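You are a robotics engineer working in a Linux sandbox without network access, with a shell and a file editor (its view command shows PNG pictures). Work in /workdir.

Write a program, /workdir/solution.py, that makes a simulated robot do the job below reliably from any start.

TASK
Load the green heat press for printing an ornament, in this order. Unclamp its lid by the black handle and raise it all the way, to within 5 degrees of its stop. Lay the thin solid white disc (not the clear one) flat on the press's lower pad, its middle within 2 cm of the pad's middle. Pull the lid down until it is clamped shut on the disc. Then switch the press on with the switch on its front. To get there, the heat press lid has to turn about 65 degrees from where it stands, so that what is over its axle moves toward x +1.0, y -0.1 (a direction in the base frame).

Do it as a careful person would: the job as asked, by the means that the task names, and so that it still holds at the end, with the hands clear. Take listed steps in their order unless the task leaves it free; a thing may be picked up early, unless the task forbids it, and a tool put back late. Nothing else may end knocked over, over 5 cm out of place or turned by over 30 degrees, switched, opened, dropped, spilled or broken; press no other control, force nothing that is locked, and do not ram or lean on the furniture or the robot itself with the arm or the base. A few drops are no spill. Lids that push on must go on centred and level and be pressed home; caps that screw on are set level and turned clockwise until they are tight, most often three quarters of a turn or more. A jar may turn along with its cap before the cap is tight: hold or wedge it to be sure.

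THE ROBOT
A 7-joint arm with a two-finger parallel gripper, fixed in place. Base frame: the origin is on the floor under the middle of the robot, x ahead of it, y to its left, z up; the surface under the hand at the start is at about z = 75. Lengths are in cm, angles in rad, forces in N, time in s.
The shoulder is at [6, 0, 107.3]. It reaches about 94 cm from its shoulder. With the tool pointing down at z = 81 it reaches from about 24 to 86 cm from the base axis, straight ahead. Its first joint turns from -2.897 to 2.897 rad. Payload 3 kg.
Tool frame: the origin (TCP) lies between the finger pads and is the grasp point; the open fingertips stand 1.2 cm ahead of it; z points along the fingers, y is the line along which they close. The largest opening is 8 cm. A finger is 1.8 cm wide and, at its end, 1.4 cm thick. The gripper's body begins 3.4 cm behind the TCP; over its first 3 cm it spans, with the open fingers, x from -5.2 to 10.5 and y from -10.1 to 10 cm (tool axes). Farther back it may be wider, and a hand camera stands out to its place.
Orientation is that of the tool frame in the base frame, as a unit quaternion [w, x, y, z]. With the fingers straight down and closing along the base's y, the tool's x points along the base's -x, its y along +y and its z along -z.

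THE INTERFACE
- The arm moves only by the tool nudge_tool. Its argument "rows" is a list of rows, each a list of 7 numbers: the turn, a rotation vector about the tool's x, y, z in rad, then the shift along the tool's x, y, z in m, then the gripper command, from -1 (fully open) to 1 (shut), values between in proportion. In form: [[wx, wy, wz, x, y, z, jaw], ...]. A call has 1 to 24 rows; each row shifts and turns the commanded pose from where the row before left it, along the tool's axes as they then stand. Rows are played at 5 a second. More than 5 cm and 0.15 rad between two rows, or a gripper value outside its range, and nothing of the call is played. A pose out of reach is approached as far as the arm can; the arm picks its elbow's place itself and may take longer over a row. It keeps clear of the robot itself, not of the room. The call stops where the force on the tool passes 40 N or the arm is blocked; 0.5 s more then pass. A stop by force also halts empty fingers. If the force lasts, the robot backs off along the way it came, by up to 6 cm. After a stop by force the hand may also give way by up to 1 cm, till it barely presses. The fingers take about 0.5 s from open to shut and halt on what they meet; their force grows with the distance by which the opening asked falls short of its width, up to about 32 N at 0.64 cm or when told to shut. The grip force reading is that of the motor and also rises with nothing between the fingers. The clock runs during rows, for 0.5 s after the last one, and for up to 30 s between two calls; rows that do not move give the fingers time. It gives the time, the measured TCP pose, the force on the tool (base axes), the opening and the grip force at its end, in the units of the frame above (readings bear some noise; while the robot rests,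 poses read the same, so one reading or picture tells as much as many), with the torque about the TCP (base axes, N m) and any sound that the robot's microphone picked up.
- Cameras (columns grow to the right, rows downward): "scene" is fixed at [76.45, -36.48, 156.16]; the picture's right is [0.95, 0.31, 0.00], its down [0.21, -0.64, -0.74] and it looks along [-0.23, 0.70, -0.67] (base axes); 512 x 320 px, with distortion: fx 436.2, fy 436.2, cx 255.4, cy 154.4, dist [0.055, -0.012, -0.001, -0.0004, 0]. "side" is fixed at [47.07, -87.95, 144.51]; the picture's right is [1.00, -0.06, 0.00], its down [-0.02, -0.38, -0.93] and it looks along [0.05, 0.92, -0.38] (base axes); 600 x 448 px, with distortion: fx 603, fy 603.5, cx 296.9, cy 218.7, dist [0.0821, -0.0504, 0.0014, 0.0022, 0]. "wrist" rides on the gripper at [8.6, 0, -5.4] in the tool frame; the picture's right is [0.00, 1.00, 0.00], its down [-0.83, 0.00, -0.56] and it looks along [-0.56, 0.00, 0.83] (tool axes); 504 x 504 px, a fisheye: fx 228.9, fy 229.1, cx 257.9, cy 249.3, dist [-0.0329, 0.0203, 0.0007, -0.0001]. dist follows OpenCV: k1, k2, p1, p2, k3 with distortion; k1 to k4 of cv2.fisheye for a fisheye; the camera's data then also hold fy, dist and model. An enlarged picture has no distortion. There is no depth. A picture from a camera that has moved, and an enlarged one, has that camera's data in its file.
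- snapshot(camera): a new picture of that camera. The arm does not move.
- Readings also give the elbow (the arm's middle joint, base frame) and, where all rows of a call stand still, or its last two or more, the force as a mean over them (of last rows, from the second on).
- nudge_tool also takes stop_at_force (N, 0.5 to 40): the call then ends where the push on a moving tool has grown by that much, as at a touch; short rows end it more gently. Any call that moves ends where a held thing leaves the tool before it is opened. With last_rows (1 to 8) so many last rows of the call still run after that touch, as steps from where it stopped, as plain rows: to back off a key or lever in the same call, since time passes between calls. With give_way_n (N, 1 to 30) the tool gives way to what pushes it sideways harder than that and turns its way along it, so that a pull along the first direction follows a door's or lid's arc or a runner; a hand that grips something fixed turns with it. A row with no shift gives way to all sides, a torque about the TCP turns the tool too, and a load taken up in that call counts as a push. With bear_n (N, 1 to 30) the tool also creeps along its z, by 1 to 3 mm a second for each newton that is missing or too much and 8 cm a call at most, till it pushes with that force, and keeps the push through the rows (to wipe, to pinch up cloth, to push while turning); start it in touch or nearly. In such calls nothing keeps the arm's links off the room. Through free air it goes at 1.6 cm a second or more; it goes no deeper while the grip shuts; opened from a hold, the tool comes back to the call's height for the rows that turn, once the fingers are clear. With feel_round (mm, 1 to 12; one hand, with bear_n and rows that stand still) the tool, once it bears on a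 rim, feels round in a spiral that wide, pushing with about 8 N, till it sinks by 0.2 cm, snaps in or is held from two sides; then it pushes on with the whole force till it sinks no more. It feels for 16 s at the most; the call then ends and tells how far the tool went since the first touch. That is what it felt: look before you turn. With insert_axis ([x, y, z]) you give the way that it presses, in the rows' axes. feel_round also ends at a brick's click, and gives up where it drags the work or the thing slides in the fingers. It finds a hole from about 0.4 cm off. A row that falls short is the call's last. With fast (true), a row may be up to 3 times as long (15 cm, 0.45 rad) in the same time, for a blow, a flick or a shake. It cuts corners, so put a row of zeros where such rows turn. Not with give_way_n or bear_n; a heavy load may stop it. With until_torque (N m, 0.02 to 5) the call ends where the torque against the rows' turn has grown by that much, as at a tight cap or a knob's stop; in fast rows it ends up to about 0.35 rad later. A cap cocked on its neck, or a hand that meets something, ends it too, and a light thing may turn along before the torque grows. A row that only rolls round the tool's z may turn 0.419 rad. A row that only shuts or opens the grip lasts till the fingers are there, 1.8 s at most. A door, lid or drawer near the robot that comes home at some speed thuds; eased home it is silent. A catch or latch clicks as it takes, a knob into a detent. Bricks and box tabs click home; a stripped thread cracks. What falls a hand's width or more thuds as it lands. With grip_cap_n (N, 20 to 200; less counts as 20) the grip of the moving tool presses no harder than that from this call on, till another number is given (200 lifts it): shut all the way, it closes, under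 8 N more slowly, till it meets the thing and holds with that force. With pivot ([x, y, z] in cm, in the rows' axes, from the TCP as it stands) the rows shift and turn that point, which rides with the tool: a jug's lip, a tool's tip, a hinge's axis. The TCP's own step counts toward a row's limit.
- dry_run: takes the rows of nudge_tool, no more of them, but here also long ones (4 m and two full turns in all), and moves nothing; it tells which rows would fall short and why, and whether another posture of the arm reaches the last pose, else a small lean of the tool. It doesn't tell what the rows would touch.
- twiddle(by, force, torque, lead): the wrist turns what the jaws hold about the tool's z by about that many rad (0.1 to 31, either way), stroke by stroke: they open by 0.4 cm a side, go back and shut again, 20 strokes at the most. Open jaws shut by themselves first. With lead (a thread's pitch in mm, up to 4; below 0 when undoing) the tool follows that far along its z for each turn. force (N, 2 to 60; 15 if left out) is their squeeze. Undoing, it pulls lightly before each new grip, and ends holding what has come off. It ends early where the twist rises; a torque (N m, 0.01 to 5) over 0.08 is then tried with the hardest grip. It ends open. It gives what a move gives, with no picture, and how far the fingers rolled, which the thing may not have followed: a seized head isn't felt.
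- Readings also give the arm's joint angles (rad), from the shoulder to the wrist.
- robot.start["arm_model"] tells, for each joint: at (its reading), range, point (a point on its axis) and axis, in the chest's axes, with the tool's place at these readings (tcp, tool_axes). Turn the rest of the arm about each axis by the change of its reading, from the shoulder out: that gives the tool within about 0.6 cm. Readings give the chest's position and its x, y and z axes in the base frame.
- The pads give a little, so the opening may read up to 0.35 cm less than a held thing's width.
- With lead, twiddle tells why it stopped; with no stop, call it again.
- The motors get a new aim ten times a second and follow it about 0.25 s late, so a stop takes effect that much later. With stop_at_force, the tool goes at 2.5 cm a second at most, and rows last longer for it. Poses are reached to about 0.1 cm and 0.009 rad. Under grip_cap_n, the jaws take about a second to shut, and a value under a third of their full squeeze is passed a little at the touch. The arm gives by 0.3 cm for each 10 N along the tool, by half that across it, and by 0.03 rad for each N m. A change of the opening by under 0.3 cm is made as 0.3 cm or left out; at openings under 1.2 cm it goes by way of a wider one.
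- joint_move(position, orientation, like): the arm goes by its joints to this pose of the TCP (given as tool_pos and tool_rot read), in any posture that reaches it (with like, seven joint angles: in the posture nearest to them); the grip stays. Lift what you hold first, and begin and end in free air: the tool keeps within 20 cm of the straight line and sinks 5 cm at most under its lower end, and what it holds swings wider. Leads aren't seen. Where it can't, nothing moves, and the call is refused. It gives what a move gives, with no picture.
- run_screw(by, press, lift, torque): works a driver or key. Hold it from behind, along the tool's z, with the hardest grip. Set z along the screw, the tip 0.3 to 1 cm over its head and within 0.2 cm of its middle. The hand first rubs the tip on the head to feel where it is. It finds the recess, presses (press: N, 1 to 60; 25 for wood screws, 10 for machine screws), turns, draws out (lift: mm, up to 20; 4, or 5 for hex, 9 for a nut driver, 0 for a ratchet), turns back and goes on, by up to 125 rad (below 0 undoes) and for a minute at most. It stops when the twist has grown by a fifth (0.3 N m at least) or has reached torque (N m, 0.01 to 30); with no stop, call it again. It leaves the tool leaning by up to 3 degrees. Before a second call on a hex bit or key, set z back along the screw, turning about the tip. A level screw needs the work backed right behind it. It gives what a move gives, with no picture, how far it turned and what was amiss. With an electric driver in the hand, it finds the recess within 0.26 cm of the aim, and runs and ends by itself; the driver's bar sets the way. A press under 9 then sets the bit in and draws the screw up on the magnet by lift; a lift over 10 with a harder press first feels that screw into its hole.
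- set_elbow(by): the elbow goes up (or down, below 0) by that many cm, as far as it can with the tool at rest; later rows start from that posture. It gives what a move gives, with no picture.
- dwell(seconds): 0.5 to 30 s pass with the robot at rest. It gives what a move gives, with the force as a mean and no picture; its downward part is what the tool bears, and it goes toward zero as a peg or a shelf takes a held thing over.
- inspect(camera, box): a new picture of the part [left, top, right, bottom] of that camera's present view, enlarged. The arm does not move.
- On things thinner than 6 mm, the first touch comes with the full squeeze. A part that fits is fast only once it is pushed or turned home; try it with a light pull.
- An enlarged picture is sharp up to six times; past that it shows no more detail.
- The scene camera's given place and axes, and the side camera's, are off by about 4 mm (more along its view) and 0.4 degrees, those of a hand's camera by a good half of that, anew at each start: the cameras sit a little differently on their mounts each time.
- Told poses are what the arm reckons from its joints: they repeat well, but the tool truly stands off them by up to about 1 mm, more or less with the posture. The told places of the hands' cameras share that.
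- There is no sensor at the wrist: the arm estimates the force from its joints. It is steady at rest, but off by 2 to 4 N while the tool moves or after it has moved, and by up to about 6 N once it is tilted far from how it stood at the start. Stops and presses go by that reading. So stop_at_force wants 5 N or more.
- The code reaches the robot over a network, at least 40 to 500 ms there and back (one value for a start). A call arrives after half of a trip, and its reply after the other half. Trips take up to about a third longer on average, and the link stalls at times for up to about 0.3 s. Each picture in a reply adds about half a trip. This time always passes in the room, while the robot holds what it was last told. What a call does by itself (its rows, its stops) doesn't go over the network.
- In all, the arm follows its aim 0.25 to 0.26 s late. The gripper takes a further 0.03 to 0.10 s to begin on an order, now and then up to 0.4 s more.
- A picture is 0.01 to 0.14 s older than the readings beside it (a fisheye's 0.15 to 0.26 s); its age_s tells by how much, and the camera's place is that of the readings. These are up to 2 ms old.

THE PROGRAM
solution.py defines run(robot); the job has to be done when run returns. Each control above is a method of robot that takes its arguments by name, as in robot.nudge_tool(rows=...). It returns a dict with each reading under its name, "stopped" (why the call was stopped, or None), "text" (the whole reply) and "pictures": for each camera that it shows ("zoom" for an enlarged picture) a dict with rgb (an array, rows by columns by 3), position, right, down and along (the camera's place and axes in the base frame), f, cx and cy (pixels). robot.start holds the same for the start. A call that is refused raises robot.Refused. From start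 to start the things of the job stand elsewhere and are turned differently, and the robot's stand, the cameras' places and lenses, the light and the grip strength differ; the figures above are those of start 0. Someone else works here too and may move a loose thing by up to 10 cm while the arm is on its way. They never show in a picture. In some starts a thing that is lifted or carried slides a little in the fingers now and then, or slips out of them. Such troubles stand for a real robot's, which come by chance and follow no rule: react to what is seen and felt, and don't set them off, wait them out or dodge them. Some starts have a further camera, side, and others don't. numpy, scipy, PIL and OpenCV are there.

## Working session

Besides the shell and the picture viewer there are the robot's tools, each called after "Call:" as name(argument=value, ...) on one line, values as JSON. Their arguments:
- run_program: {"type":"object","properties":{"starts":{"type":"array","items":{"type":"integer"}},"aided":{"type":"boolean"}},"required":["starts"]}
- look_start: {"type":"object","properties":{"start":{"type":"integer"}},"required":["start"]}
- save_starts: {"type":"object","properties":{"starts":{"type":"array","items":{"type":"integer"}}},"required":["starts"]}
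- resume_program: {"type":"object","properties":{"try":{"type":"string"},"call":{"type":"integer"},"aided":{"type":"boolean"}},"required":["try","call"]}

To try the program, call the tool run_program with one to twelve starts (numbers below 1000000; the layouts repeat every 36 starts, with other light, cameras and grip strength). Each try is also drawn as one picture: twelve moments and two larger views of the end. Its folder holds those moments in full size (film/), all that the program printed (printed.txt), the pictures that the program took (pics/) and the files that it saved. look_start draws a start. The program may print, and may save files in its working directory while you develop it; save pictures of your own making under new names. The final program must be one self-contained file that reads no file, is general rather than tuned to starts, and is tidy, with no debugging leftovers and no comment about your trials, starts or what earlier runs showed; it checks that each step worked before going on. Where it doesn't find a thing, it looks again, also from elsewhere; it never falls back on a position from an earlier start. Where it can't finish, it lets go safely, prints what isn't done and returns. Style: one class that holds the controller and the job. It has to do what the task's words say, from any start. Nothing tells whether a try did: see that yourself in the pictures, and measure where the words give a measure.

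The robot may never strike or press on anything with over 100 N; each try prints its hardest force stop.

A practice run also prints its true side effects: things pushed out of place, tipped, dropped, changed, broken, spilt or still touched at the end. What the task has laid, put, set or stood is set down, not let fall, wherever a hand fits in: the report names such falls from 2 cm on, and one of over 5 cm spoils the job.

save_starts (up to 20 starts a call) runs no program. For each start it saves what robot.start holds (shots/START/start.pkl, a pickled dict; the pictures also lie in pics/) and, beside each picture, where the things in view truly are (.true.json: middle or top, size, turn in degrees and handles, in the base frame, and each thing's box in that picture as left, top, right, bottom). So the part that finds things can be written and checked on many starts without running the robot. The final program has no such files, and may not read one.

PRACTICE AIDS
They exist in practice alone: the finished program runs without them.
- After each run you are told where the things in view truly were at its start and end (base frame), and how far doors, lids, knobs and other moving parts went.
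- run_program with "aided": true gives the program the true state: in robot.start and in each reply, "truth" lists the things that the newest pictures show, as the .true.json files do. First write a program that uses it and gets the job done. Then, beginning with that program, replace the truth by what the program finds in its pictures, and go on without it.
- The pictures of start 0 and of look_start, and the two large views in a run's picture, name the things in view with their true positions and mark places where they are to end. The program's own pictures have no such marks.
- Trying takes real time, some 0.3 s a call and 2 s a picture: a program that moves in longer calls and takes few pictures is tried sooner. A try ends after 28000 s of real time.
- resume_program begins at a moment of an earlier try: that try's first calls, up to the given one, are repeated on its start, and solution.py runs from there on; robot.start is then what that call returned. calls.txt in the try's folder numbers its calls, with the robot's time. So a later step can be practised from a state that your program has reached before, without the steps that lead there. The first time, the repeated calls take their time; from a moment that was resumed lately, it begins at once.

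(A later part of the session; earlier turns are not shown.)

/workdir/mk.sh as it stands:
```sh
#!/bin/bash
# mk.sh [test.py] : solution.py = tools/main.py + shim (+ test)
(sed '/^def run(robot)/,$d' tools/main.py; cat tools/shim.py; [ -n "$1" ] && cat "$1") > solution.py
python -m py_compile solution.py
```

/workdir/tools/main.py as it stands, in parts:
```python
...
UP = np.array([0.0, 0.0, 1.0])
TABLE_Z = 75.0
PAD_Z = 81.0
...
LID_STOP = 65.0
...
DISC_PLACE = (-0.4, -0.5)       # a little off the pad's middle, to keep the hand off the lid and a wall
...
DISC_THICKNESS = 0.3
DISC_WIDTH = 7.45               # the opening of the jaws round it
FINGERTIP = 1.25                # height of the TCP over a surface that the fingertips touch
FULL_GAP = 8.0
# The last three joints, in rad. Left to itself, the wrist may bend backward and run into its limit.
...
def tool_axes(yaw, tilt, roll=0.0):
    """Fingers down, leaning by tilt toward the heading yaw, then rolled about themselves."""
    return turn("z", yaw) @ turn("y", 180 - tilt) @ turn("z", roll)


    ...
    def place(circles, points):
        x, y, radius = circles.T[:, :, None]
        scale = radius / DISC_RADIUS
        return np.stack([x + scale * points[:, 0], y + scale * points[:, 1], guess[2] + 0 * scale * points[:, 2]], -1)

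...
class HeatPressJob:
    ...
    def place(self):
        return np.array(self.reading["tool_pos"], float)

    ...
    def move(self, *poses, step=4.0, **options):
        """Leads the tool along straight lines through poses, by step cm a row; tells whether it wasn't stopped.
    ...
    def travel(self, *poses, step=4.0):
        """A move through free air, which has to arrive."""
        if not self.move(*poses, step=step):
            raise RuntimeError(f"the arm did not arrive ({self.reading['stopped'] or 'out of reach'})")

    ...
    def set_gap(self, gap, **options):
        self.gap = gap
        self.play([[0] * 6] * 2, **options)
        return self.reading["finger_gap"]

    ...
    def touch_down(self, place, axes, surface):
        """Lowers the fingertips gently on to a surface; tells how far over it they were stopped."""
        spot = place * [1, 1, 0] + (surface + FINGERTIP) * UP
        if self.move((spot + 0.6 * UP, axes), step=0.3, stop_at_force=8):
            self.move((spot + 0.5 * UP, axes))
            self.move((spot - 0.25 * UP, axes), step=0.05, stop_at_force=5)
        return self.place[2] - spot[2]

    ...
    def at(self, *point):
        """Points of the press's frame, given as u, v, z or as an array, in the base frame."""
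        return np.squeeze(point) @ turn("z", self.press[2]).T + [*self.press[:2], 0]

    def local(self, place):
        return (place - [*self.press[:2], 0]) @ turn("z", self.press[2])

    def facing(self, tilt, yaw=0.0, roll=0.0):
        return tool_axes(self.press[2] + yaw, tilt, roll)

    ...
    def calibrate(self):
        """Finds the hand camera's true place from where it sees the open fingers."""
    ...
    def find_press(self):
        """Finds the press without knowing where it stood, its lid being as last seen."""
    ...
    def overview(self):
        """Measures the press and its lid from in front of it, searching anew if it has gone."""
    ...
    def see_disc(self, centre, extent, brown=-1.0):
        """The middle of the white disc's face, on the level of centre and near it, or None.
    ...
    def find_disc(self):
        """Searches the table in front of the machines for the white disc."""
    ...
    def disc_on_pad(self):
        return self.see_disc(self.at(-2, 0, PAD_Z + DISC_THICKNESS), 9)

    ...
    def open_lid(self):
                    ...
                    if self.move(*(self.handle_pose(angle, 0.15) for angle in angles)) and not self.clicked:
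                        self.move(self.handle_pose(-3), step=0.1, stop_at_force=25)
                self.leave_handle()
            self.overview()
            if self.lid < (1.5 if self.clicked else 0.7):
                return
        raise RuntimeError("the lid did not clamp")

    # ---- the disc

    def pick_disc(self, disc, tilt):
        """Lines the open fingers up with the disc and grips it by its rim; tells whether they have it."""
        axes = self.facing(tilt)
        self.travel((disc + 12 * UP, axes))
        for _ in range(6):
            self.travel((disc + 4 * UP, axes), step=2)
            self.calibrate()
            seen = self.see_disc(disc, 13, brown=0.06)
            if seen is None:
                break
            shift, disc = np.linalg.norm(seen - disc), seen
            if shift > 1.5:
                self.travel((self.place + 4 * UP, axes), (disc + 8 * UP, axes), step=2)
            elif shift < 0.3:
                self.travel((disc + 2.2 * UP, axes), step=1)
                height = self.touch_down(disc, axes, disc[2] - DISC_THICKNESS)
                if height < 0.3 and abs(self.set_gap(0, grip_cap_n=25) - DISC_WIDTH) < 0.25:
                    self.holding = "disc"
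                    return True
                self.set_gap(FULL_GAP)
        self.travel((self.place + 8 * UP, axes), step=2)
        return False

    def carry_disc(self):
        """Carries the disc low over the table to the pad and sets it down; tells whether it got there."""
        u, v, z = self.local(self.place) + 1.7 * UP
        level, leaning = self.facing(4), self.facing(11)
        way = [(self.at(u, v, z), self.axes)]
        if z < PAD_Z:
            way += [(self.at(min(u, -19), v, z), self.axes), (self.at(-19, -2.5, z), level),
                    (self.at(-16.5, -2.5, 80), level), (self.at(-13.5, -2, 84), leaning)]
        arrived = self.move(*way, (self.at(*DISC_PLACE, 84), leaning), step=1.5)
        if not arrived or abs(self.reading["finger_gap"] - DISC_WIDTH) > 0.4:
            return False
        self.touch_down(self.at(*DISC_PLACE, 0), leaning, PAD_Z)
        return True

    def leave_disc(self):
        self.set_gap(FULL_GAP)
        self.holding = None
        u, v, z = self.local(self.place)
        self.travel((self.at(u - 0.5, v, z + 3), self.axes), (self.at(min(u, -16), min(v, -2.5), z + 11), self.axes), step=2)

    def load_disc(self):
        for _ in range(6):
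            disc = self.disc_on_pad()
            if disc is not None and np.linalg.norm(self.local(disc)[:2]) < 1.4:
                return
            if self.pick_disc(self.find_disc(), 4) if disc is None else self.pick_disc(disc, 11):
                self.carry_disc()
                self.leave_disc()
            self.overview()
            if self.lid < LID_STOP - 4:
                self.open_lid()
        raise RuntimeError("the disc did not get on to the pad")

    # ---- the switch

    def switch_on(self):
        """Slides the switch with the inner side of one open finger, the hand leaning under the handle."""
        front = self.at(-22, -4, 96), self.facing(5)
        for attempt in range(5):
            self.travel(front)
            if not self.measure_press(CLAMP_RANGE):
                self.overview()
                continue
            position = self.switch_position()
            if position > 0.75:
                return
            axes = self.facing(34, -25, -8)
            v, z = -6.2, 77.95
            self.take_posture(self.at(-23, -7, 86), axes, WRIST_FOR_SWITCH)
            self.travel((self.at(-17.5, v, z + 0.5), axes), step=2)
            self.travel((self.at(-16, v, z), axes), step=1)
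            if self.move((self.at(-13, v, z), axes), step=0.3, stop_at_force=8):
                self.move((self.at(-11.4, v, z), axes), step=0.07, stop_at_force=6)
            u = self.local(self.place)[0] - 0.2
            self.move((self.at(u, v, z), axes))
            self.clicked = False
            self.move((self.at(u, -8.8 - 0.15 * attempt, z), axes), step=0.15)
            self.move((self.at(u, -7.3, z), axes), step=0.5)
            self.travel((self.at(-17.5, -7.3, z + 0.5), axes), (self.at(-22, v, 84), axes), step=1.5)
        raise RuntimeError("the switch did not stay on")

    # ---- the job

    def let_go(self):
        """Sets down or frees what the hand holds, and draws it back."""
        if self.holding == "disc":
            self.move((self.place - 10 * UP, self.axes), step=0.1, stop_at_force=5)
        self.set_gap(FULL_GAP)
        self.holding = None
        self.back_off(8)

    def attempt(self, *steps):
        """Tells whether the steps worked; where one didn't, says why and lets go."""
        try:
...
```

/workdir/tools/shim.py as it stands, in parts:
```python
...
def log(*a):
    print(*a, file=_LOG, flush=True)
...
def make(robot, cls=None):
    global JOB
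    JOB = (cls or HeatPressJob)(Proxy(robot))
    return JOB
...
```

```bash
cd /workdir && python - <<'EOF'
s=open('tools/main.py').read()
def rep(a,b):
    global s
    assert s.count(a)==1,(a,s.count(a))
    s=s.replace(a,b)
a=s.index("    # ---- the disc\n"); b=s.index("    # ---- the switch\n")
s=s[:a]+'''    # ---- the disc

    def clear_spot(self, place, rise):
        """A spot over the table near a place, where the hand can turn: off the machines, a wall and the robot."""
        u, v, _ = self.local(place * max(1, (NEAR_BASE + 4) / np.linalg.norm(place[:2])))
        return self.at(min(u, -17), min(v, -3), place[2] + rise)

    def grip_angles(self, disc, missed):
        """The hand's tilt and yaw for the disc: one that has room there, and has not missed it yet if it can be."""
        if disc[2] > PAD_Z:
            return PAD_TILT, 0
        tilt = np.interp(np.linalg.norm(disc[:2]), [NEAR_BASE - 9, NEAR_BASE + 2], [-15, TABLE_TILT])

        def merit(yaw):
            u, v, _ = (self.local(disc) + HAND_CORNERS @ tool_axes(yaw, tilt).T).T
            return min(MACHINES_U - u.max(), WALL_V - v.max(), 1.0) - abs(yaw) / 200 - missed.count(yaw) / 2

        return tilt, max((0, 25, -25, 50, 70, 85), key=merit)

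    def line_up(self, disc, axes):
        """Brings the open fingers over the disc; gives its middle as seen from there, or None."""
        self.travel((self.clear_spot(disc, 8), axes))
        for _ in range(3):
            self.travel((disc + 4 * UP, axes), step=2)
            self.calibrate()
            guess, disc = disc, self.see_disc(disc, 13, brown=0.06)
            if disc is None or not 0.3 < np.linalg.norm(disc - guess) < 1.5:
                break
        return disc

    def pick_disc(self, disc):
        """Grips the disc by its rim with the lowest part of the fingertips; tells whether they have it."""
        missed = []
        for _ in range(4):
            tilt, yaw = self.grip_angles(disc, missed)
            axes = self.facing(tilt, yaw)
            disc = self.line_up(disc, axes)
            if disc is not None and np.linalg.norm((disc - self.place)[:2]) < 0.6:
                spot = disc + 2 * axes[:, 2] * [1, 1, 0]
                self.travel((spot + 2.3 * UP, axes), step=1)
                if (self.touch_down(spot, axes, disc[2] - DISC_THICKNESS) < 0.3
                        and abs(self.set_gap(0, grip_cap_n=25) - DISC_WIDTH) < 0.25):
                    self.holding = "disc"
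                    return True
                missed.append(yaw)
            self.leave_disc()
            if disc is None:
                break
        return False

    def carry_disc(self):
        """Carries the disc, low over the table, and sets it down on the pad.

        Close to the base the hand leans the wrong way for the pad: then it sets the disc down farther out.
        """
        lifted = self.place + 1.7 * UP
        u, v, z = self.local(lifted)
        level, leaning = self.facing(TABLE_TILT), self.facing(PAD_TILT)
        way, surface = [(self.at(*DISC_PLACE, PAD_Z + 3), leaning)], PAD_Z
        if np.linalg.norm(lifted[:2]) < NEAR_BASE:
            way, surface = [(self.clear_spot(lifted, 0), self.axes)], TABLE_Z
        elif z < PAD_Z:
            way = [(self.at(min(u, -19), min(v, -2.5), z), self.axes), (self.at(-19, -2.5, z), level),
                   (self.at(-16.5, -2.5, 80), level), (self.at(-13.5, -2, PAD_Z + 3), leaning), *way]
        arrived = self.move((lifted, self.axes), *way, step=1.5)
        if abs(self.reading["finger_gap"] - DISC_WIDTH) > 0.4:
            print("The disc has left the fingers; looking for it again.")
        elif arrived:
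            self.touch_down(*way[-1], surface)
        else:
            raise RuntimeError(f"the disc could not be carried ({self.reading['stopped'] or 'out of reach'})")

    def leave_disc(self):
        self.set_gap(FULL_GAP)
        self.holding = None
        self.travel((self.place - 2.5 * self.axes[:, 2], self.axes), (self.clear_spot(self.place, 8), self.axes), step=2)

    def load_disc(self):
        for _ in range(8):
            disc = self.disc_on_pad()
            if disc is not None and np.linalg.norm(self.local(disc)[:2]) < 1.5:
                return
            if self.pick_disc(self.find_disc() if disc is None else disc):
                self.carry_disc()
                self.leave_disc()
            self.overview()
            if self.lid < LID_STOP - 4:
                self.open_lid()
        raise RuntimeError("the disc did not get on to the pad")

'''+s[b:]
rep("FINGERTIP = 1.25                # height of the TCP over a surface that the fingertips touch\n",
'''TABLE_TILT = 4.0                # of the hand as it picks the disc up
PAD_TILT = 11.0                 # of the hand under the open lid
MACHINES_U = -8.0               # the machines' fronts, at the height of the hand's body
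WALL_V = 9.0                    # a wall may stand this close beside the press
NEAR_BASE = 39.0                # nearer than this to the base axis, the hand has to lean toward the robot
FINGERTIP_CORNERS = np.array([(0.9, 0, 1.2), (-0.9, 0, 1.2)])
HAND_CORNERS = np.array([(x, y, -3.4) for x in (-2.5, 2.5) for y in (-10.1, 10.1)]
                        + [(-5.2, y, -4.3) for y in (-1.8, 1.8)])
''')
rep("spot = place * [1, 1, 0] + (surface + FINGERTIP) * UP","spot = place * [1, 1, 0] + (surface - (FINGERTIP_CORNERS @ axes[2]).min()) * UP")
open('tools/main.py','w').write(s)
EOF
cat > /tmp/t2.py <<'EOF'
def put(j, place, yaw=0, tilt=4, surface=TABLE_Z):
    assert j.pick_disc(j.find_disc())
    u, v, z = j.local(j.place) + 1.7 * UP
    ax = j.facing(tilt, yaw)
    if surface == TABLE_Z:
        ok = j.move((j.at(u, v, z), j.axes), (j.at(min(u, -19), min(v, -3), z), j.axes), (j.clear_spot(place * [1, 1, 0] + z * UP, 0), ax), (place * [1, 1, 0] + z * UP, ax), step=2)
    else:
        ok = j.move((j.at(u, v, z), j.axes), (j.at(-19, -3, z), j.axes), (j.at(-17, -3, 84), ax), (place * [1, 1, 0] + 84 * UP, ax), step=2)
    if ok: j.touch_down(place, ax, surface)
    j.leave_disc(); j.overview()
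    log("==== put", ok, j.local(place).round(1), place.round(1))
def run(robot):
    j = make(robot)
    j.find_press(); j.open_lid()
    k = round(robot.start["tool_pos"][0]), round(robot.start["tool_pos"][1])
    if k == (44, 18): put(j, j.at(-22, 3.5, 0), 80)          # layout 15, wall
    if k == (47, -14): put(j, np.array([33., 3, 0]), 0, -8)        # layout 13, near base
    if k == (46, 4): put(j, j.at(-5.5, -1.5, 0), 0, 11, PAD_Z)    # layout 5, on the pad
    if k == (38, 31): put(j, j.at(-13.1, 1, 0))    # layouts 1/2, at the press
    if k == (37, 31): put(j, j.at(1.5, -3, 0), 0, 14, PAD_Z)    # layout 4, on the pad
    log(j.attempt(j.load_disc))
EOF
./mk.sh /tmp/t2.py
```

```text
(no output)
```

Call:
run_program(starts=[139,15,13,5,1,4])

```text
start 139: the program ran to its end; ended at 118 s after 75 calls; force stops 0; side effects: none; picture: runs/022_start139/film.png
truly, at the start (base frame, cm): heat press lid middle [73.6, 37.0, 84.0], turned to -0.0 degrees (shut 0.0, open 65.0); white print blank middle [36.7, -2.4, 75.1], turned 160.0 degrees; heat press switch middle [63.4, 32.7, 77.1], slid to 0.0 (shut 0.0, open 1.4); engraver switch middle [73.4, 3.7, 95.0], slid to 0.0 (shut 0.0, open 1.4); start key middle [78.0, 9.0, 98.7], slid to -0.0 (shut 0.0, open 0.2)
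truly, at the end (base frame, cm): heat press lid middle [81.6, 37.0, 98.5], turned to 65.0 degrees (shut 0.0, open 65.0); white print blank middle [72.5, 36.5, 81.1], turned 169.0 degrees; heat press pad top [73.0, 36.9, 81.0], turned -90.0 degrees; heat press switch middle [63.3, 32.6, 77.1], slid to 0.0 (shut 0.0, open 1.4); start key middle [78.0, 9.0, 98.7], slid to -0.0 (shut 0.0, open 0.2); engraver switch middle [73.4, 3.7, 95.0], slid to 0.0 (shut 0.0, open 1.4)
truly, parts that move: heat press lid turns from 0 (shut) to 65 (open) degrees: -0 at the start, -0 to 65 on the way, 65 at the end; heat press switch slides from 0 (shut) to 14 (open) mm: 0 at the start, 0 to 0 on the way, 0 at the end; engraver switch slides from 0 (shut) to 14 (open) mm: 0 at the start, 0 to 0 on the way, 0 at the end; start key slides from 0 (shut) to 2 (open) mm: -0 at the start, -0 to -0 on the way, -0 at the end; engraver drawer slides from 0 (shut) to 155 (open) mm: 0 at the start, 0 to 0 on the way, 0 at the end; turntable switch slides from 0 (shut) to 14 (open) mm: 0 at the start, 0 to 0 on the way, 0 at the end; turntable plate turns from 0 (shut) to 360 (open) degrees: 0 at the start, 0 to 0 on the way, 0 at the end
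The disc has left the fingers; looking for it again.

start 15: the program crashed; ended at 70 s after 36 calls; force stops 0; side effects: none; picture: runs/022_start15/film.png
truly, at the start (base frame, cm): heat press lid middle [73.8, 39.0, 84.0], turned to -0.0 degrees (shut 0.0, open 65.0); white print blank middle [54.8, -9.3, 75.1], turned 54.0 degrees; start key middle [78.0, 4.0, 98.7], slid to -0.0 (shut 0.0, open 0.2); engraver switch middle [73.3, -1.3, 95.0], slid to 0.0 (shut 0.0, open 1.4)
truly, at the end (base frame, cm): heat press lid middle [81.8, 38.6, 98.5], turned to 65.0 degrees (shut 0.0, open 65.0); white print blank middle [47.1, -12.7, 75.1], turned 54.0 degrees; heat press pad top [73.1, 38.9, 81.0], turned -92.0 degrees; heat press switch middle [63.3, 35.0, 77.1], slid to 0.0 (shut 0.0, open 1.4); clear acrylic blank middle [64.5, -6.5, 75.1], turned -90.0 degrees; turntable switch middle [62.8, -19.3, 76.7], slid to 0.0 (shut 0.0, open 1.4); turntable plate middle [71.0, -20.0, 79.2], turned to 0.0 degrees (shut 0.0, open 360.0); engraver switch middle [73.3, -1.3, 95.0], slid to 0.0 (shut 0.0, open 1.4); display turntable middle [71.0, -20.0, 76.8], turned -90.0 degrees; start key middle [78.0, 4.0, 98.7], slid to -0.0 (shut 0.0, open 0.2); engraver drawer middle [81.5, 4.0, 78.1], slid to 0.0 (shut 0.0, open 15.5); laser engraver middle [84.0, 4.0, 86.8], turned -90.0 degrees; kitchen scale middle [72.5, -40.0, 75.9], turned -90.0 degrees; kitchen scale tare button middle [63.9, -45.5, 76.9], slid to -0.0 (shut 0.0, open 0.2)
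truly, parts that move: heat press lid turns from 0 (shut) to 65 (open) degrees: -0 at the start, -0 to 65 on the way, 65 at the end; start key slides from 0 (shut) to 2 (open) mm: -0 at the start, -0 to -0 on the way, -0 at the end; engraver switch slides from 0 (shut) to 14 (open) mm: 0 at the start, 0 to 0 on the way, 0 at the end; heat press switch slides from 0 (shut) to 14 (open) mm: 0 at the start, 0 to 0 on the way, 0 at the end; engraver drawer slides from 0 (shut) to 155 (open) mm: 0 at the start, 0 to 0 on the way, 0 at the end; turntable switch slides from 0 (shut) to 14 (open) mm: 0 at the start, 0 to 0 on the way, 0 at the end; turntable plate turns from 0 (shut) to 360 (open) degrees: 0 at the start, 0 to 0 on the way, 0 at the end; kitchen scale tare button slides from 0 (shut) to 2 (open) mm: -0 at the start, -0 to -0 on the way, -0 at the end
Traceback (most recent call last):
  File "solution.py", line 715, in run
    if k == (44, 18): put(j, j.at(-22, 3.5, 0), 80)          # layout 15, wall
                      ~~~^^^^^^^^^^^^^^^^^^^^^^^^^^
  File "solution.py", line 701, in put
    assert j.pick_disc(j.find_disc())
           ~~~~~~~~~~~^^^^^^^^^^^^^^^
AssertionError

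start 13: the program ran to its end; ended at 205 s after 121 calls; force stops 1, the hardest at 42 N; side effects: none; picture: runs/022_start13/film.png
truly, at the start (base frame, cm): heat press lid middle [68.6, 32.0, 84.0], turned to -0.0 degrees (shut 0.0, open 65.0); white print blank middle [43.9, 23.5, 75.1], turned -94.0 degrees; heat press switch middle [58.4, 27.7, 77.1], slid to 0.0 (shut 0.0, open 1.4); engraver switch middle [68.3, -1.3, 95.0], slid to 0.0 (shut 0.0, open 1.4); start key middle [73.0, 4.0, 98.7], slid to -0.0 (shut 0.0, open 0.2)
truly, at the end (base frame, cm): heat press lid middle [76.5, 32.0, 98.5], turned to 64.5 degrees (shut 0.0, open 65.0); white print blank middle [67.7, 31.3, 81.1], turned -99.0 degrees; heat press pad top [68.0, 31.9, 81.0], turned -90.0 degrees; heat press switch middle [58.3, 27.6, 77.1], slid to 0.0 (shut 0.0, open 1.4); start key middle [73.0, 4.0, 98.7], slid to -0.0 (shut 0.0, open 0.2); engraver switch middle [68.3, -1.3, 95.0], slid to 0.0 (shut 0.0, open 1.4)
truly, parts that move: heat press lid turns from 0 (shut) to 65 (open) degrees: -0 at the start, -0 to 64.5 on the way, 64.5 at the end; heat press switch slides from 0 (shut) to 14 (open) mm: 0 at the start, 0 to 0 on the way, 0 at the end; engraver switch slides from 0 (shut) to 14 (open) mm: 0 at the start, 0 to 0 on the way, 0 at the end; start key slides from 0 (shut) to 2 (open) mm: -0 at the start, -0 to -0 on the way, -0 at the end; engraver drawer slides from 0 (shut) to 155 (open) mm: 0 at the start, 0 to 0 on the way, 0 at the end; turntable switch slides from 0 (shut) to 14 (open) mm: 0 at the start, 0 to 0 on the way, 0 at the end; turntable plate turns from 0 (shut) to 360 (open) degrees: 0 at the start, 0 to 0 on the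 way, 0 at the end
The disc has left the fingers; looking for it again.

start 5: the program ran to its end; ended at 113 s after 73 calls; force stops 0; side effects: none; picture: runs/022_start5/film.png
truly, at the start (base frame, cm): heat press lid middle [73.6, 37.0, 84.0], turned to -0.0 degrees (shut 0.0, open 65.0); white print blank middle [47.6, 18.0, 75.1], turned 163.0 degrees; heat press switch middle [63.4, 32.7, 77.1], slid to 0.0 (shut 0.0, open 1.4); engraver switch middle [73.4, 3.7, 95.0], slid to 0.0 (shut 0.0, open 1.4); start key middle [78.0, 9.0, 98.7], slid to -0.0 (shut 0.0, open 0.2); clear acrylic blank middle [64.5, -1.5, 75.1], turned -90.0 degrees
truly, at the end (base frame, cm): heat press lid middle [81.6, 37.0, 98.5], turned to 65.0 degrees (shut 0.0, open 65.0); white print blank middle [72.6, 36.5, 81.1], turned 170.0 degrees; heat press pad top [73.0, 36.9, 81.0], turned -90.0 degrees; heat press switch middle [63.3, 32.6, 77.1], slid to 0.0 (shut 0.0, open 1.4); start key middle [78.0, 9.0, 98.7], slid to -0.0 (shut 0.0, open 0.2); engraver switch middle [73.4, 3.7, 95.0], slid to 0.0 (shut 0.0, open 1.4)
truly, parts that move: heat press lid turns from 0 (shut) to 65 (open) degrees: -0 at the start, -0 to 65 on the way, 65 at the end; heat press switch slides from 0 (shut) to 14 (open) mm: 0 at the start, 0 to 0 on the way, 0 at the end; engraver switch slides from 0 (shut) to 14 (open) mm: 0 at the start, 0 to 0 on the way, 0 at the end; start key slides from 0 (shut) to 2 (open) mm: -0 at the start, -0 to -0 on the way, -0 at the end; engraver drawer slides from 0 (shut) to 155 (open) mm: 0 at the start, 0 to 0 on the way, 0 at the end; turntable plate turns from 0 (shut) to 360 (open) degrees: 0 at the start, 0 to 0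 on the way, 0 at the end; turntable switch slides from 0 (shut) to 14 (open) mm: 0 at the start, 0 to 0 on the way, 0 at the end

start 1: the program ran to its end; ended at 116 s after 70 calls; force stops 0; side effects: none; picture: runs/022_start1/film.png
truly, at the start (base frame, cm): heat press lid middle [73.6, 32.0, 84.0], turned to -0.0 degrees (shut 0.0, open 65.0); white print blank middle [55.3, 2.6, 75.1], turned 159.0 degrees; heat press switch middle [63.4, 27.7, 77.1], slid to 0.0 (shut 0.0, open 1.4)
truly, at the end (base frame, cm): heat press lid middle [81.6, 32.0, 98.5], turned to 65.0 degrees (shut 0.0, open 65.0); white print blank middle [72.5, 31.4, 81.1], turned 160.0 degrees; heat press pad top [73.0, 32.0, 81.0], turned -90.0 degrees; heat press switch middle [63.3, 27.6, 77.1], slid to 0.0 (shut 0.0, open 1.4); start key middle [78.0, 4.0, 98.7], slid to -0.0 (shut 0.0, open 0.2); engraver switch middle [73.4, -1.3, 95.0], slid to 0.0 (shut 0.0, open 1.4)
truly, parts that move: heat press lid turns from 0 (shut) to 65 (open) degrees: -0 at the start, -0 to 65 on the way, 65 at the end; heat press switch slides from 0 (shut) to 14 (open) mm: 0 at the start, 0 to 0 on the way, 0 at the end; engraver switch slides from 0 (shut) to 14 (open) mm: 0 at the start, 0 to 0 on the way, 0 at the end; start key slides from 0 (shut) to 2 (open) mm: -0 at the start, -0 to -0 on the way, -0 at the end; engraver drawer slides from 0 (shut) to 155 (open) mm: 0 at the start, 0 to 0 on the way, 0 at the end; turntable switch slides from 0 (shut) to 14 (open) mm: 0 at the start, 0 to 0 on the way, 0 at the end; turntable plate turns from 0 (shut) to 360 (open) degrees: 0 at the start, 0 to 0 on the way, 0 at the end

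start 4: the program ran to its end; ended at 90 s after 51 calls; force stops 0; side effects: press head is still touched; picture: runs/022_start4/film.png
truly, at the start (base frame, cm): heat press lid middle [73.6, 27.0, 84.0], turned to -0.0 degrees (shut 0.0, open 65.0); white print blank middle [42.4, 8.8, 75.1], turned -27.0 degrees; heat press switch middle [63.4, 22.7, 77.1], slid to 0.0 (shut 0.0, open 1.4)
truly, at the end (base frame, cm): heat press lid middle [81.6, 27.0, 98.5], turned to 65.0 degrees (shut 0.0, open 65.0); white print blank middle [74.8, 23.7, 81.1], turned -27.0 degrees; heat press pad top [73.0, 27.0, 81.0], turned -90.0 degrees; heat press switch middle [63.3, 22.6, 77.1], slid to 0.0 (shut 0.0, open 1.4); heat press middle [79.0, 27.0, 81.2], turned -90.0 degrees; start key middle [78.0, -1.0, 98.7], slid to -0.0 (shut 0.0, open 0.2); laser engraver middle [84.0, -1.0, 86.8], turned -90.0 degrees; engraver drawer middle [81.5, -1.0, 78.1], slid to 0.0 (shut 0.0, open 15.5); engraver switch middle [73.4, -6.3, 95.0], slid to 0.0 (shut 0.0, open 1.4); heat press cord middle [101.5, 23.8, 76.3]; heat press plug middle [107.3, 21.0, 83.5], turned -90.0 degrees; clear acrylic blank middle [64.5, -11.5, 75.1], turned -90.0 degrees; laser engraver cord middle [101.4, -3.0, 76.3]; laser engraver plug middle [107.3, -5.0, 83.5], turned -90.0 degrees
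truly, parts that move: heat press lid turns from 0 (shut) to 65 (open) degrees: -0 at the start, -0 to 65 on the way, 65 at the end; heat press switch slides from 0 (shut) to 14 (open) mm: 0 at the start, 0 to 0 on the way, 0 at the end; engraver switch slides from 0 (shut) to 14 (open) mm: 0 at the start, 0 to 0 on the way, 0 at the end; start key slides from 0 (shut) to 2 (open) mm: -0 at the start, -0 to -0 on the way, -0 at the end; engraver drawer slides from 0 (shut) to 155 (open) mm: 0 at the start, 0 to 0 on the way, 0 at the end; turntable switch slides from 0 (shut) to 14 (open) mm: 0 at the start, 0 to 0 on the way, 0 at the end; turntable plate turns from 0 (shut) to 360 (open) degrees: 0 at the start, 0 to 0 on the way, 0 at the end
Trouble: the arm did not arrive (stopped in row 12: the arm was blocked (hand on something outside); the commanded pose is now the measured one).
```

```bash
cd /workdir; f(){ grep -v "fit\|time:" runs/022_start$1/log.txt | sed 's/  */ /g; s/ elb \[[^]]*\]//; s/stopped in row [0-9]*: the force on the tool changed.*/touch/' | cut -c1-175; }; echo 15; f 15 | sed -n '16,40p'; echo 4; f 4 | tail -12
```

```text
15
 24 53.9 find_disc<put [-29.99 -20.08 112.01] F [-1. 2. 0.] gap 8.0 q [ 0.44 -0.45 0.05 2.4 0.03 1.19 0.52] 
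 disc [-16.46 -48.69 75.3 ] r 3.73 e 0.98 b 0.24
 27 59.1 line_up<pick_disc [-17.02 -48.76 83.23] F [-2. 1. 0.] gap 8.0 q [ 0.09 0.28 -0.25 2.48 0.24 0.33 -0.34] 
 28 61.2 line_up<pick_disc [-16.49 -48.71 79.24] F [0. 3. 1.] gap 8.0 q [ 0.04 0.4 -0.18 2.43 0.31 0.26 -0.39] 
 disc [-23.76 -52.36 75.3 ] r 3.75 e 0.87 b 0.05
 disc [ -3.1 -55.25 75.3 ] r 3.66 e 0.41 b 0.01
 disc [ -7.02 -45.57 75.3 ] r 3.78 e 0.37 b -0.02
 disc [-11.73 -50.94 75.3 ] r 3.69 e 0.10 b 0.00
 35 67.1 set_gap<leave_disc [-16.49 -48.71 79.25] F [0. 3. 1.] gap 8.0 q [ 0.04 0.4 -0.18 2.43 0.31 0.26 -0.39] 
 36 69.5 leave_disc<pick_disc [-16.99 -48.8 87.23] F [-1. 0. -0.] gap 8.0 q [ 0.12 0.17 -0.3 2.48 0.15 0.43 -0.27] 
4
 40 70.4 touch_down<put [ 1.61 -3.08 82.89] F [0. 0. 2.] gap 7.42 q [ 0.33 0.77 0.01 1.65 -0.18 0.5 0.49] 
 41 73.9 touch_down<put [ 1.62 -3.1 82.46] F [0. 1. 3.] gap 7.42 q [ 0.33 0.78 0.01 1.65 -0.18 0.49 0.49] STOP touch
 42 75.1 set_gap<leave_disc [ 1.62 -3.1 82.46] F [0. 1. 2.] gap 8.0 q [ 0.33 0.78 0.01 1.65 -0.18 0.49 0.49] 
 43 78.6 leave_disc<put [-17.01 -3.13 90.46] F [0. 0. 1.] gap 8.0 q [ 0.47 0.21 -0.03 2.35 -0.28 0.37 0.7 ] 
 44 80.8 overview<put [-26.02 -4.01 112.06] F [-0. 1. 1.] gap 8.0 q [ 0.5 -0.49 0.05 2.61 -0.56 0.56 0.96] 
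==== put True [ 1.6 -3.1 0. ] [74.7 23.8 0. ]
 disc [ 1.99 -3.15 81.3 ] r 3.78 e 0.99 b 0.35
 48 84.2 line_up<pick_disc [-17.04 -3.1 89.28] F [0. 2. 0.] gap 8.0 q [ 0.46 0.24 -0.02 2.33 -0.2 0.41 0.63] 
 49 87.2 line_up<pick_disc [ 1.91 -3.2 85.22] F [-0. 2. 0.] gap 8.0 q [ 0.33 0.74 0.01 1.61 -0.12 0.61 0.43] STOP stopped in row 12: the arm was blocked (hand on something out
 50 88.2 set_gap<let_go [ 1.9 -3.18 85.24] F [-0. 2. 0.] gap 8.0 q [ 0.33 0.74 0.01 1.61 -0.12 0.61 0.43] 
 51 90.0 back_off<let_go [ 0.36 -3.15 93.14] F [-1. 3. -1.] gap 8.0 q [ 0.34 0.57 0.01 1.68 -0.11 0.71 0.43] 
False
```

```bash
cd /workdir && f(){ grep -v "fit\|time:" runs/022_start$1/log.txt | sed 's/  */ /g; s/ elb \[[^]]*\]//; s/stopped in row [0-9]*: the force on the tool changed.*/touch/' | cut -c1-175; }; echo 139; f 139 | sed -n '16,80p' | grep "disc \[\|set_gap<pick\|carry_disc<\|STOP\|line_up" | sed 's/F \[[^]]*\]//' | head -24; echo 13; f 13 | grep "disc \[\|set_gap<pick\|carry_disc<\|STOP\|====" | sed 's/F \[[^]]*\]//' | head -44
```

```text
139
 disc [-5.73 3.8 81.3 ] r 3.75 e 0.17 b -0.14
 26 45.9 find_disc<load_disc [-29.98 -19.93 111.97]  gap 8.0 q [ 0.45 -0.47 -0.02 2.42 -0. 1.19 0.43] 
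 disc [-36.22 -39.24 75.3 ] r 3.73 e 0.98 b 0.12
 29 49.4 line_up<pick_disc [-29.84 -39.64 83.23]  gap 8.0 q [ 0.25 0.05 -0.31 2.78 0.04 0.36 -0.1 ] 
 30 51.2 line_up<pick_disc [-36.29 -39.23 79.35]  gap 8.0 q [ 0.23 0.1 -0.25 2.95 0.16 0.16 -0.18] 
 disc [-28.24 -34.38 75.3 ] r 3.59 e 0.66 b 0.27
 34 53.1 set_gap<leave_disc [-36.28 -39.23 79.35]  gap 8.0 q [ 0.23 0.1 -0.25 2.95 0.16 0.16 -0.18] 
 35 55.6 leave_disc<pick_disc [-29.98 -39.58 87.34]  gap 8.0 q [ 0.24 -0.09 -0.32 2.78 -0.07 0.52 -0.02] 
 36 57.0 line_up<pick_disc [-28.25 -34.34 83.3 ]  gap 8.0 q [ 0.33 0.08 -0.24 2.8 0.05 0.21 0.04] 
 37 58.7 line_up<pick_disc [-28.25 -34.34 79.28]  gap 8.0 q [ 0.3 0.23 -0.16 2.77 0.29 0.09 -0.14] 
 disc [-28.08 -34.21 75.3 ] r 3.71 e 0.90 b 0.20
 41 61.2 pick_disc<load_disc [-27.98 -34.24 77.55]  gap 8.0 q [ 0.24 0.3 -0.09 2.74 0.33 0.04 -0.17] 
 42 62.9 touch_down<pick_disc [-27.97 -34.2 76.89]  gap 8.0 q [ 0.22 0.33 -0.06 2.73 0.34 0.02 -0.18] 
 43 64.2 touch_down<pick_disc [-27.97 -34.21 76.74]  gap 8.0 q [ 0.21 0.33 -0.06 2.73 0.34 0.02 -0.18] 
 44 67.6 touch_down<pick_disc [-27.91 -34.21 76.33]  gap 8.0 q [ 0.2 0.35 -0.04 2.72 0.34 0.01 -0.18] STOP touch
 45 68.8 set_gap<pick_disc [-27.91 -34.2 76.33]  gap 7.43 q [ 0.2 0.35 -0.04 2.72 0.34 0.01 -0.18] 
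 46 74.2 carry_disc<load_disc [-19.25 -3.98 78.08]  gap 7.43 q [ 0.86 0.59 -0.22 2.12 0.22 0.39 0.48] 
 47 76.2 carry_disc<load_disc [-14.97 -2.36 81.95]  gap 3.97 q [ 0.87 0.59 -0.27 2. 0.16 0.47 0.52] STOP stopped in row 6: the held thing left the tool; the comm
 48 77.6 set_gap<leave_disc [-14.94 -2.37 81.92]  gap 8.0 q [ 0.87 0.59 -0.27 2. 0.16 0.47 0.52] 
 49 79.7 leave_disc<load_disc [-16.96 -2.95 89.92]  gap 8.0 q [ 0.93 0.38 -0.33 2.1 0.08 0.58 0.58] 
 50 81.9 overview<load_disc [-26.01 -3.88 112.05]  gap 8.0 q [ 1.1 -0.29 -0.32 2.38 -0.79 0.74 1.3 ] 
 53 84.5 find_disc<load_disc [-30.1 -19.9 112.14]  gap 8.0 q [ 1.16 -0.59 -0.61 2.4 -0.34 1.26 0.74] 
 disc [-17.38 -2.54 75.3 ] r 3.75 e 0.97 b 0.20
 56 88.0 line_up<pick_disc [-17.25 -3.06 83.21]  gap 8.0 q [ 1.16 0.58 -0.54 2.05 0.46 0.58 0.31] 
13
 18 38.0 swing<open_lid [ 8.75 0.03 112.01]  gap 2.81 q [ 0.16 0.43 0.32 1.63 -1.16 0.48 -0.27] STOP touch
 disc [-24.1 -8.43 75.3 ] r 3.73 e 0.94 b 0.11
 27 54.4 line_up<pick_disc [-24.17 -8.33 83.38]  gap 7.99 q [ 0.32 0.19 0.2 2.61 -0.24 0.3 0.75] 
 28 56.2 line_up<pick_disc [-24.17 -8.31 79.38]  gap 7.99 q [ 0.38 0.31 0.12 2.58 -0.35 0.2 0.83] 
 disc [-24.17 -8.32 75.3 ] r 3.72 e 0.86 b 0.19
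 33 61.0 touch_down<pick_disc [-24.05 -8.28 76.85]  gap 7.99 q [ 0.45 0.4 0.04 2.56 -0.4 0.14 0.89] 
 34 62.5 touch_down<pick_disc [-24.03 -8.3 76.76]  gap 7.99 q [ 0.46 0.4 0.04 2.55 -0.4 0.13 0.9 ] 
 35 65.5 touch_down<pick_disc [-23.93 -8.3 76.31]  gap 7.99 q [ 0.46 0.42 0.03 2.55 -0.4 0.12 0.9 ] STOP touch
 36 67.3 set_gap<pick_disc [-23.93 -8.3 76.31]  gap 7.42 q [ 0.46 0.42 0.03 2.55 -0.4 0.12 0.9 ] 
 40 78.7 touch_down<put [-34.89 -28.78 76.36]  gap 7.42 q [-0.12 0.2 0.15 2.97 -0.22 0.12 0.25] STOP touch
 41 80.1 set_gap<leave_disc [-35.03 -28.82 76.34]  gap 7.99 q [-0.13 0.2 0.16 2.97 -0.22 0.12 0.25] 
==== put True [-35. -28.8 0. ] [33. 3. 0.]
 disc [-5.59 3.73 81.3 ] r 3.90 e 0.16 b -0.12
 47 89.8 find_disc<load_disc [-30.03 -20. 111.95]  gap 7.99 q [ 0.07 -0.71 0.24 2.58 0.17 1.26 0.2 ] 
 disc [-45.93 -11.17 75.3 ] r 3.88 e 0.05 b 0.00
 disc [-35.28 -28.89 75.3 ] r 3.71 e 0.90 b 0.09
 51 94.3 line_up<pick_disc [-25.21 -27.84 83.17]  gap 7.99 q [-0.07 0.08 0.17 2.7 0.01 0.53 0.09] 
 52 96.7 line_up<pick_disc [-35.23 -28.88 79.35]  gap 7.99 q [-0.07 0.04 0.18 2.99 0.05 0.28 0.06] 
 disc [-35.44 -28.89 75.3 ] r 3.71 e 0.85 b 0.10
 56 99.8 pick_disc<load_disc [-35.77 -28.82 77.66]  gap 7.99 q [-0.06 0.12 0.15 2.99 -0. 0.2 0.1 ] 
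 57 101.7 touch_down<pick_disc [-35.75 -28.86 77.02]  gap 7.99 q [-0.05 0.15 0.13 2.99 -0.02 0.18 0.11] 
 58 103.1 touch_down<pick_disc [-35.76 -28.84 76.94]  gap 7.99 q [-0.04 0.16 0.13 2.98 -0.02 0.17 0.11] 
 59 106.2 touch_down<pick_disc [-35.76 -28.81 76.42]  gap 7.99 q [-0.03 0.18 0.12 2.98 -0.04 0.15 0.12] STOP stopped in row 12: the force on the tool passed its 
 60 108.2 set_gap<pick_disc [-35.76 -28.82 76.41]  gap 7.42 q [-0.03 0.18 0.11 2.98 -0.04 0.15 0.13] 
 61 111.4 carry_disc<load_disc [-25.2 -27.77 78.07]  gap 7.42 q [-0.03 0.26 0.12 2.68 -0.04 0.38 0.13] 
 62 113.4 touch_down<carry_disc [-25.21 -27.77 76.95]  gap 7.42 q [-0.03 0.3 0.11 2.67 -0.05 0.35 0.14] 
 63 114.8 touch_down<carry_disc [-25.2 -27.77 76.84]  gap 7.42 q [-0.03 0.3 0.11 2.67 -0.05 0.35 0.14] 
 64 118.2 touch_down<carry_disc [-25.21 -27.77 76.39]  gap 7.42 q [-0.02 0.31 0.11 2.66 -0.06 0.34 0.14] STOP touch
 65 119.7 set_gap<leave_disc [-25.21 -27.78 76.39]  gap 7.99 q [-0.02 0.31 0.11 2.66 -0.06 0.34 0.14] 
 66 121.9 leave_disc<load_disc [-25.21 -27.79 84.38]  gap 7.99 q [-0.04 0.04 0.15 2.7 0.02 0.57 0.09] 
 67 125.1 overview<load_disc [-26.02 -3.95 112.02]  gap 7.99 q [ 0.07 -0.65 0.65 2.64 -0.02 0.56 0.73] 
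 disc [-5.57 3.66 81.3 ] r 3.91 e 0.16 b -0.12
 71 128.8 find_disc<load_disc [-30.03 -19.97 112.01]  gap 7.99 q [ 0.18 -0.7 0.15 2.58 0.1 1.25 0.26] 
 disc [-24.78 -27.78 75.3 ] r 3.73 e 0.94 b 0.15
 74 132.7 line_up<pick_disc [-24.83 -27.7 83.34]  gap 7.99 q [ 0.03 0.04 0.07 2.84 -0.05 0.18 0.15] 
 75 134.3 line_up<pick_disc [-24.78 -27.72 79.26]  gap 7.99 q [ 0.07 0.21 0.01 2.81 -0.14 0.05 0.22] 
 disc [-24.95 -27.72 75.3 ] r 3.71 e 0.87 b 0.17
 79 137.4 pick_disc<load_disc [-24.81 -27.69 77.54]  gap 7.99 q [ 0.1 0.28 -0.02 2.8 -0.15 -0.01 0.22] 
 80 139.2 touch_down<pick_disc [-24.84 -27.71 76.8 ]  gap 7.99 q [ 0.11 0.31 -0.03 2.79 -0.15 -0.03 0.23] 
 81 140.6 touch_down<pick_disc [-24.82 -27.69 76.68]  gap 7.99 q [ 0.11 0.31 -0.03 2.79 -0.15 -0.03 0.23] 
 82 143.7 touch_down<pick_disc [-24.8 -27.66 76.32]  gap 7.99 q [ 0.11 0.33 -0.04 2.78 -0.15 -0.04 0.23] STOP touch
 83 145.1 set_gap<pick_disc [-24.81 -27.66 76.32]  gap 7.42 q [ 0.11 0.33 -0.04 2.78 -0.15 -0.04 0.23] 
 84 148.7 carry_disc<load_disc [-21.26 -12.16 77.94]  gap 0.0 q [ 0.5 0.37 -0.05 2.56 -0.1 0.16 0.55] STOP stopped in row 15: the held thing left the tool; the co
 85 150.5 set_gap<leave_disc [-21.29 -12.12 77.97]  gap 7.99 q [ 0.49 0.37 -0.05 2.56 -0.09 0.16 0.54] 
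```

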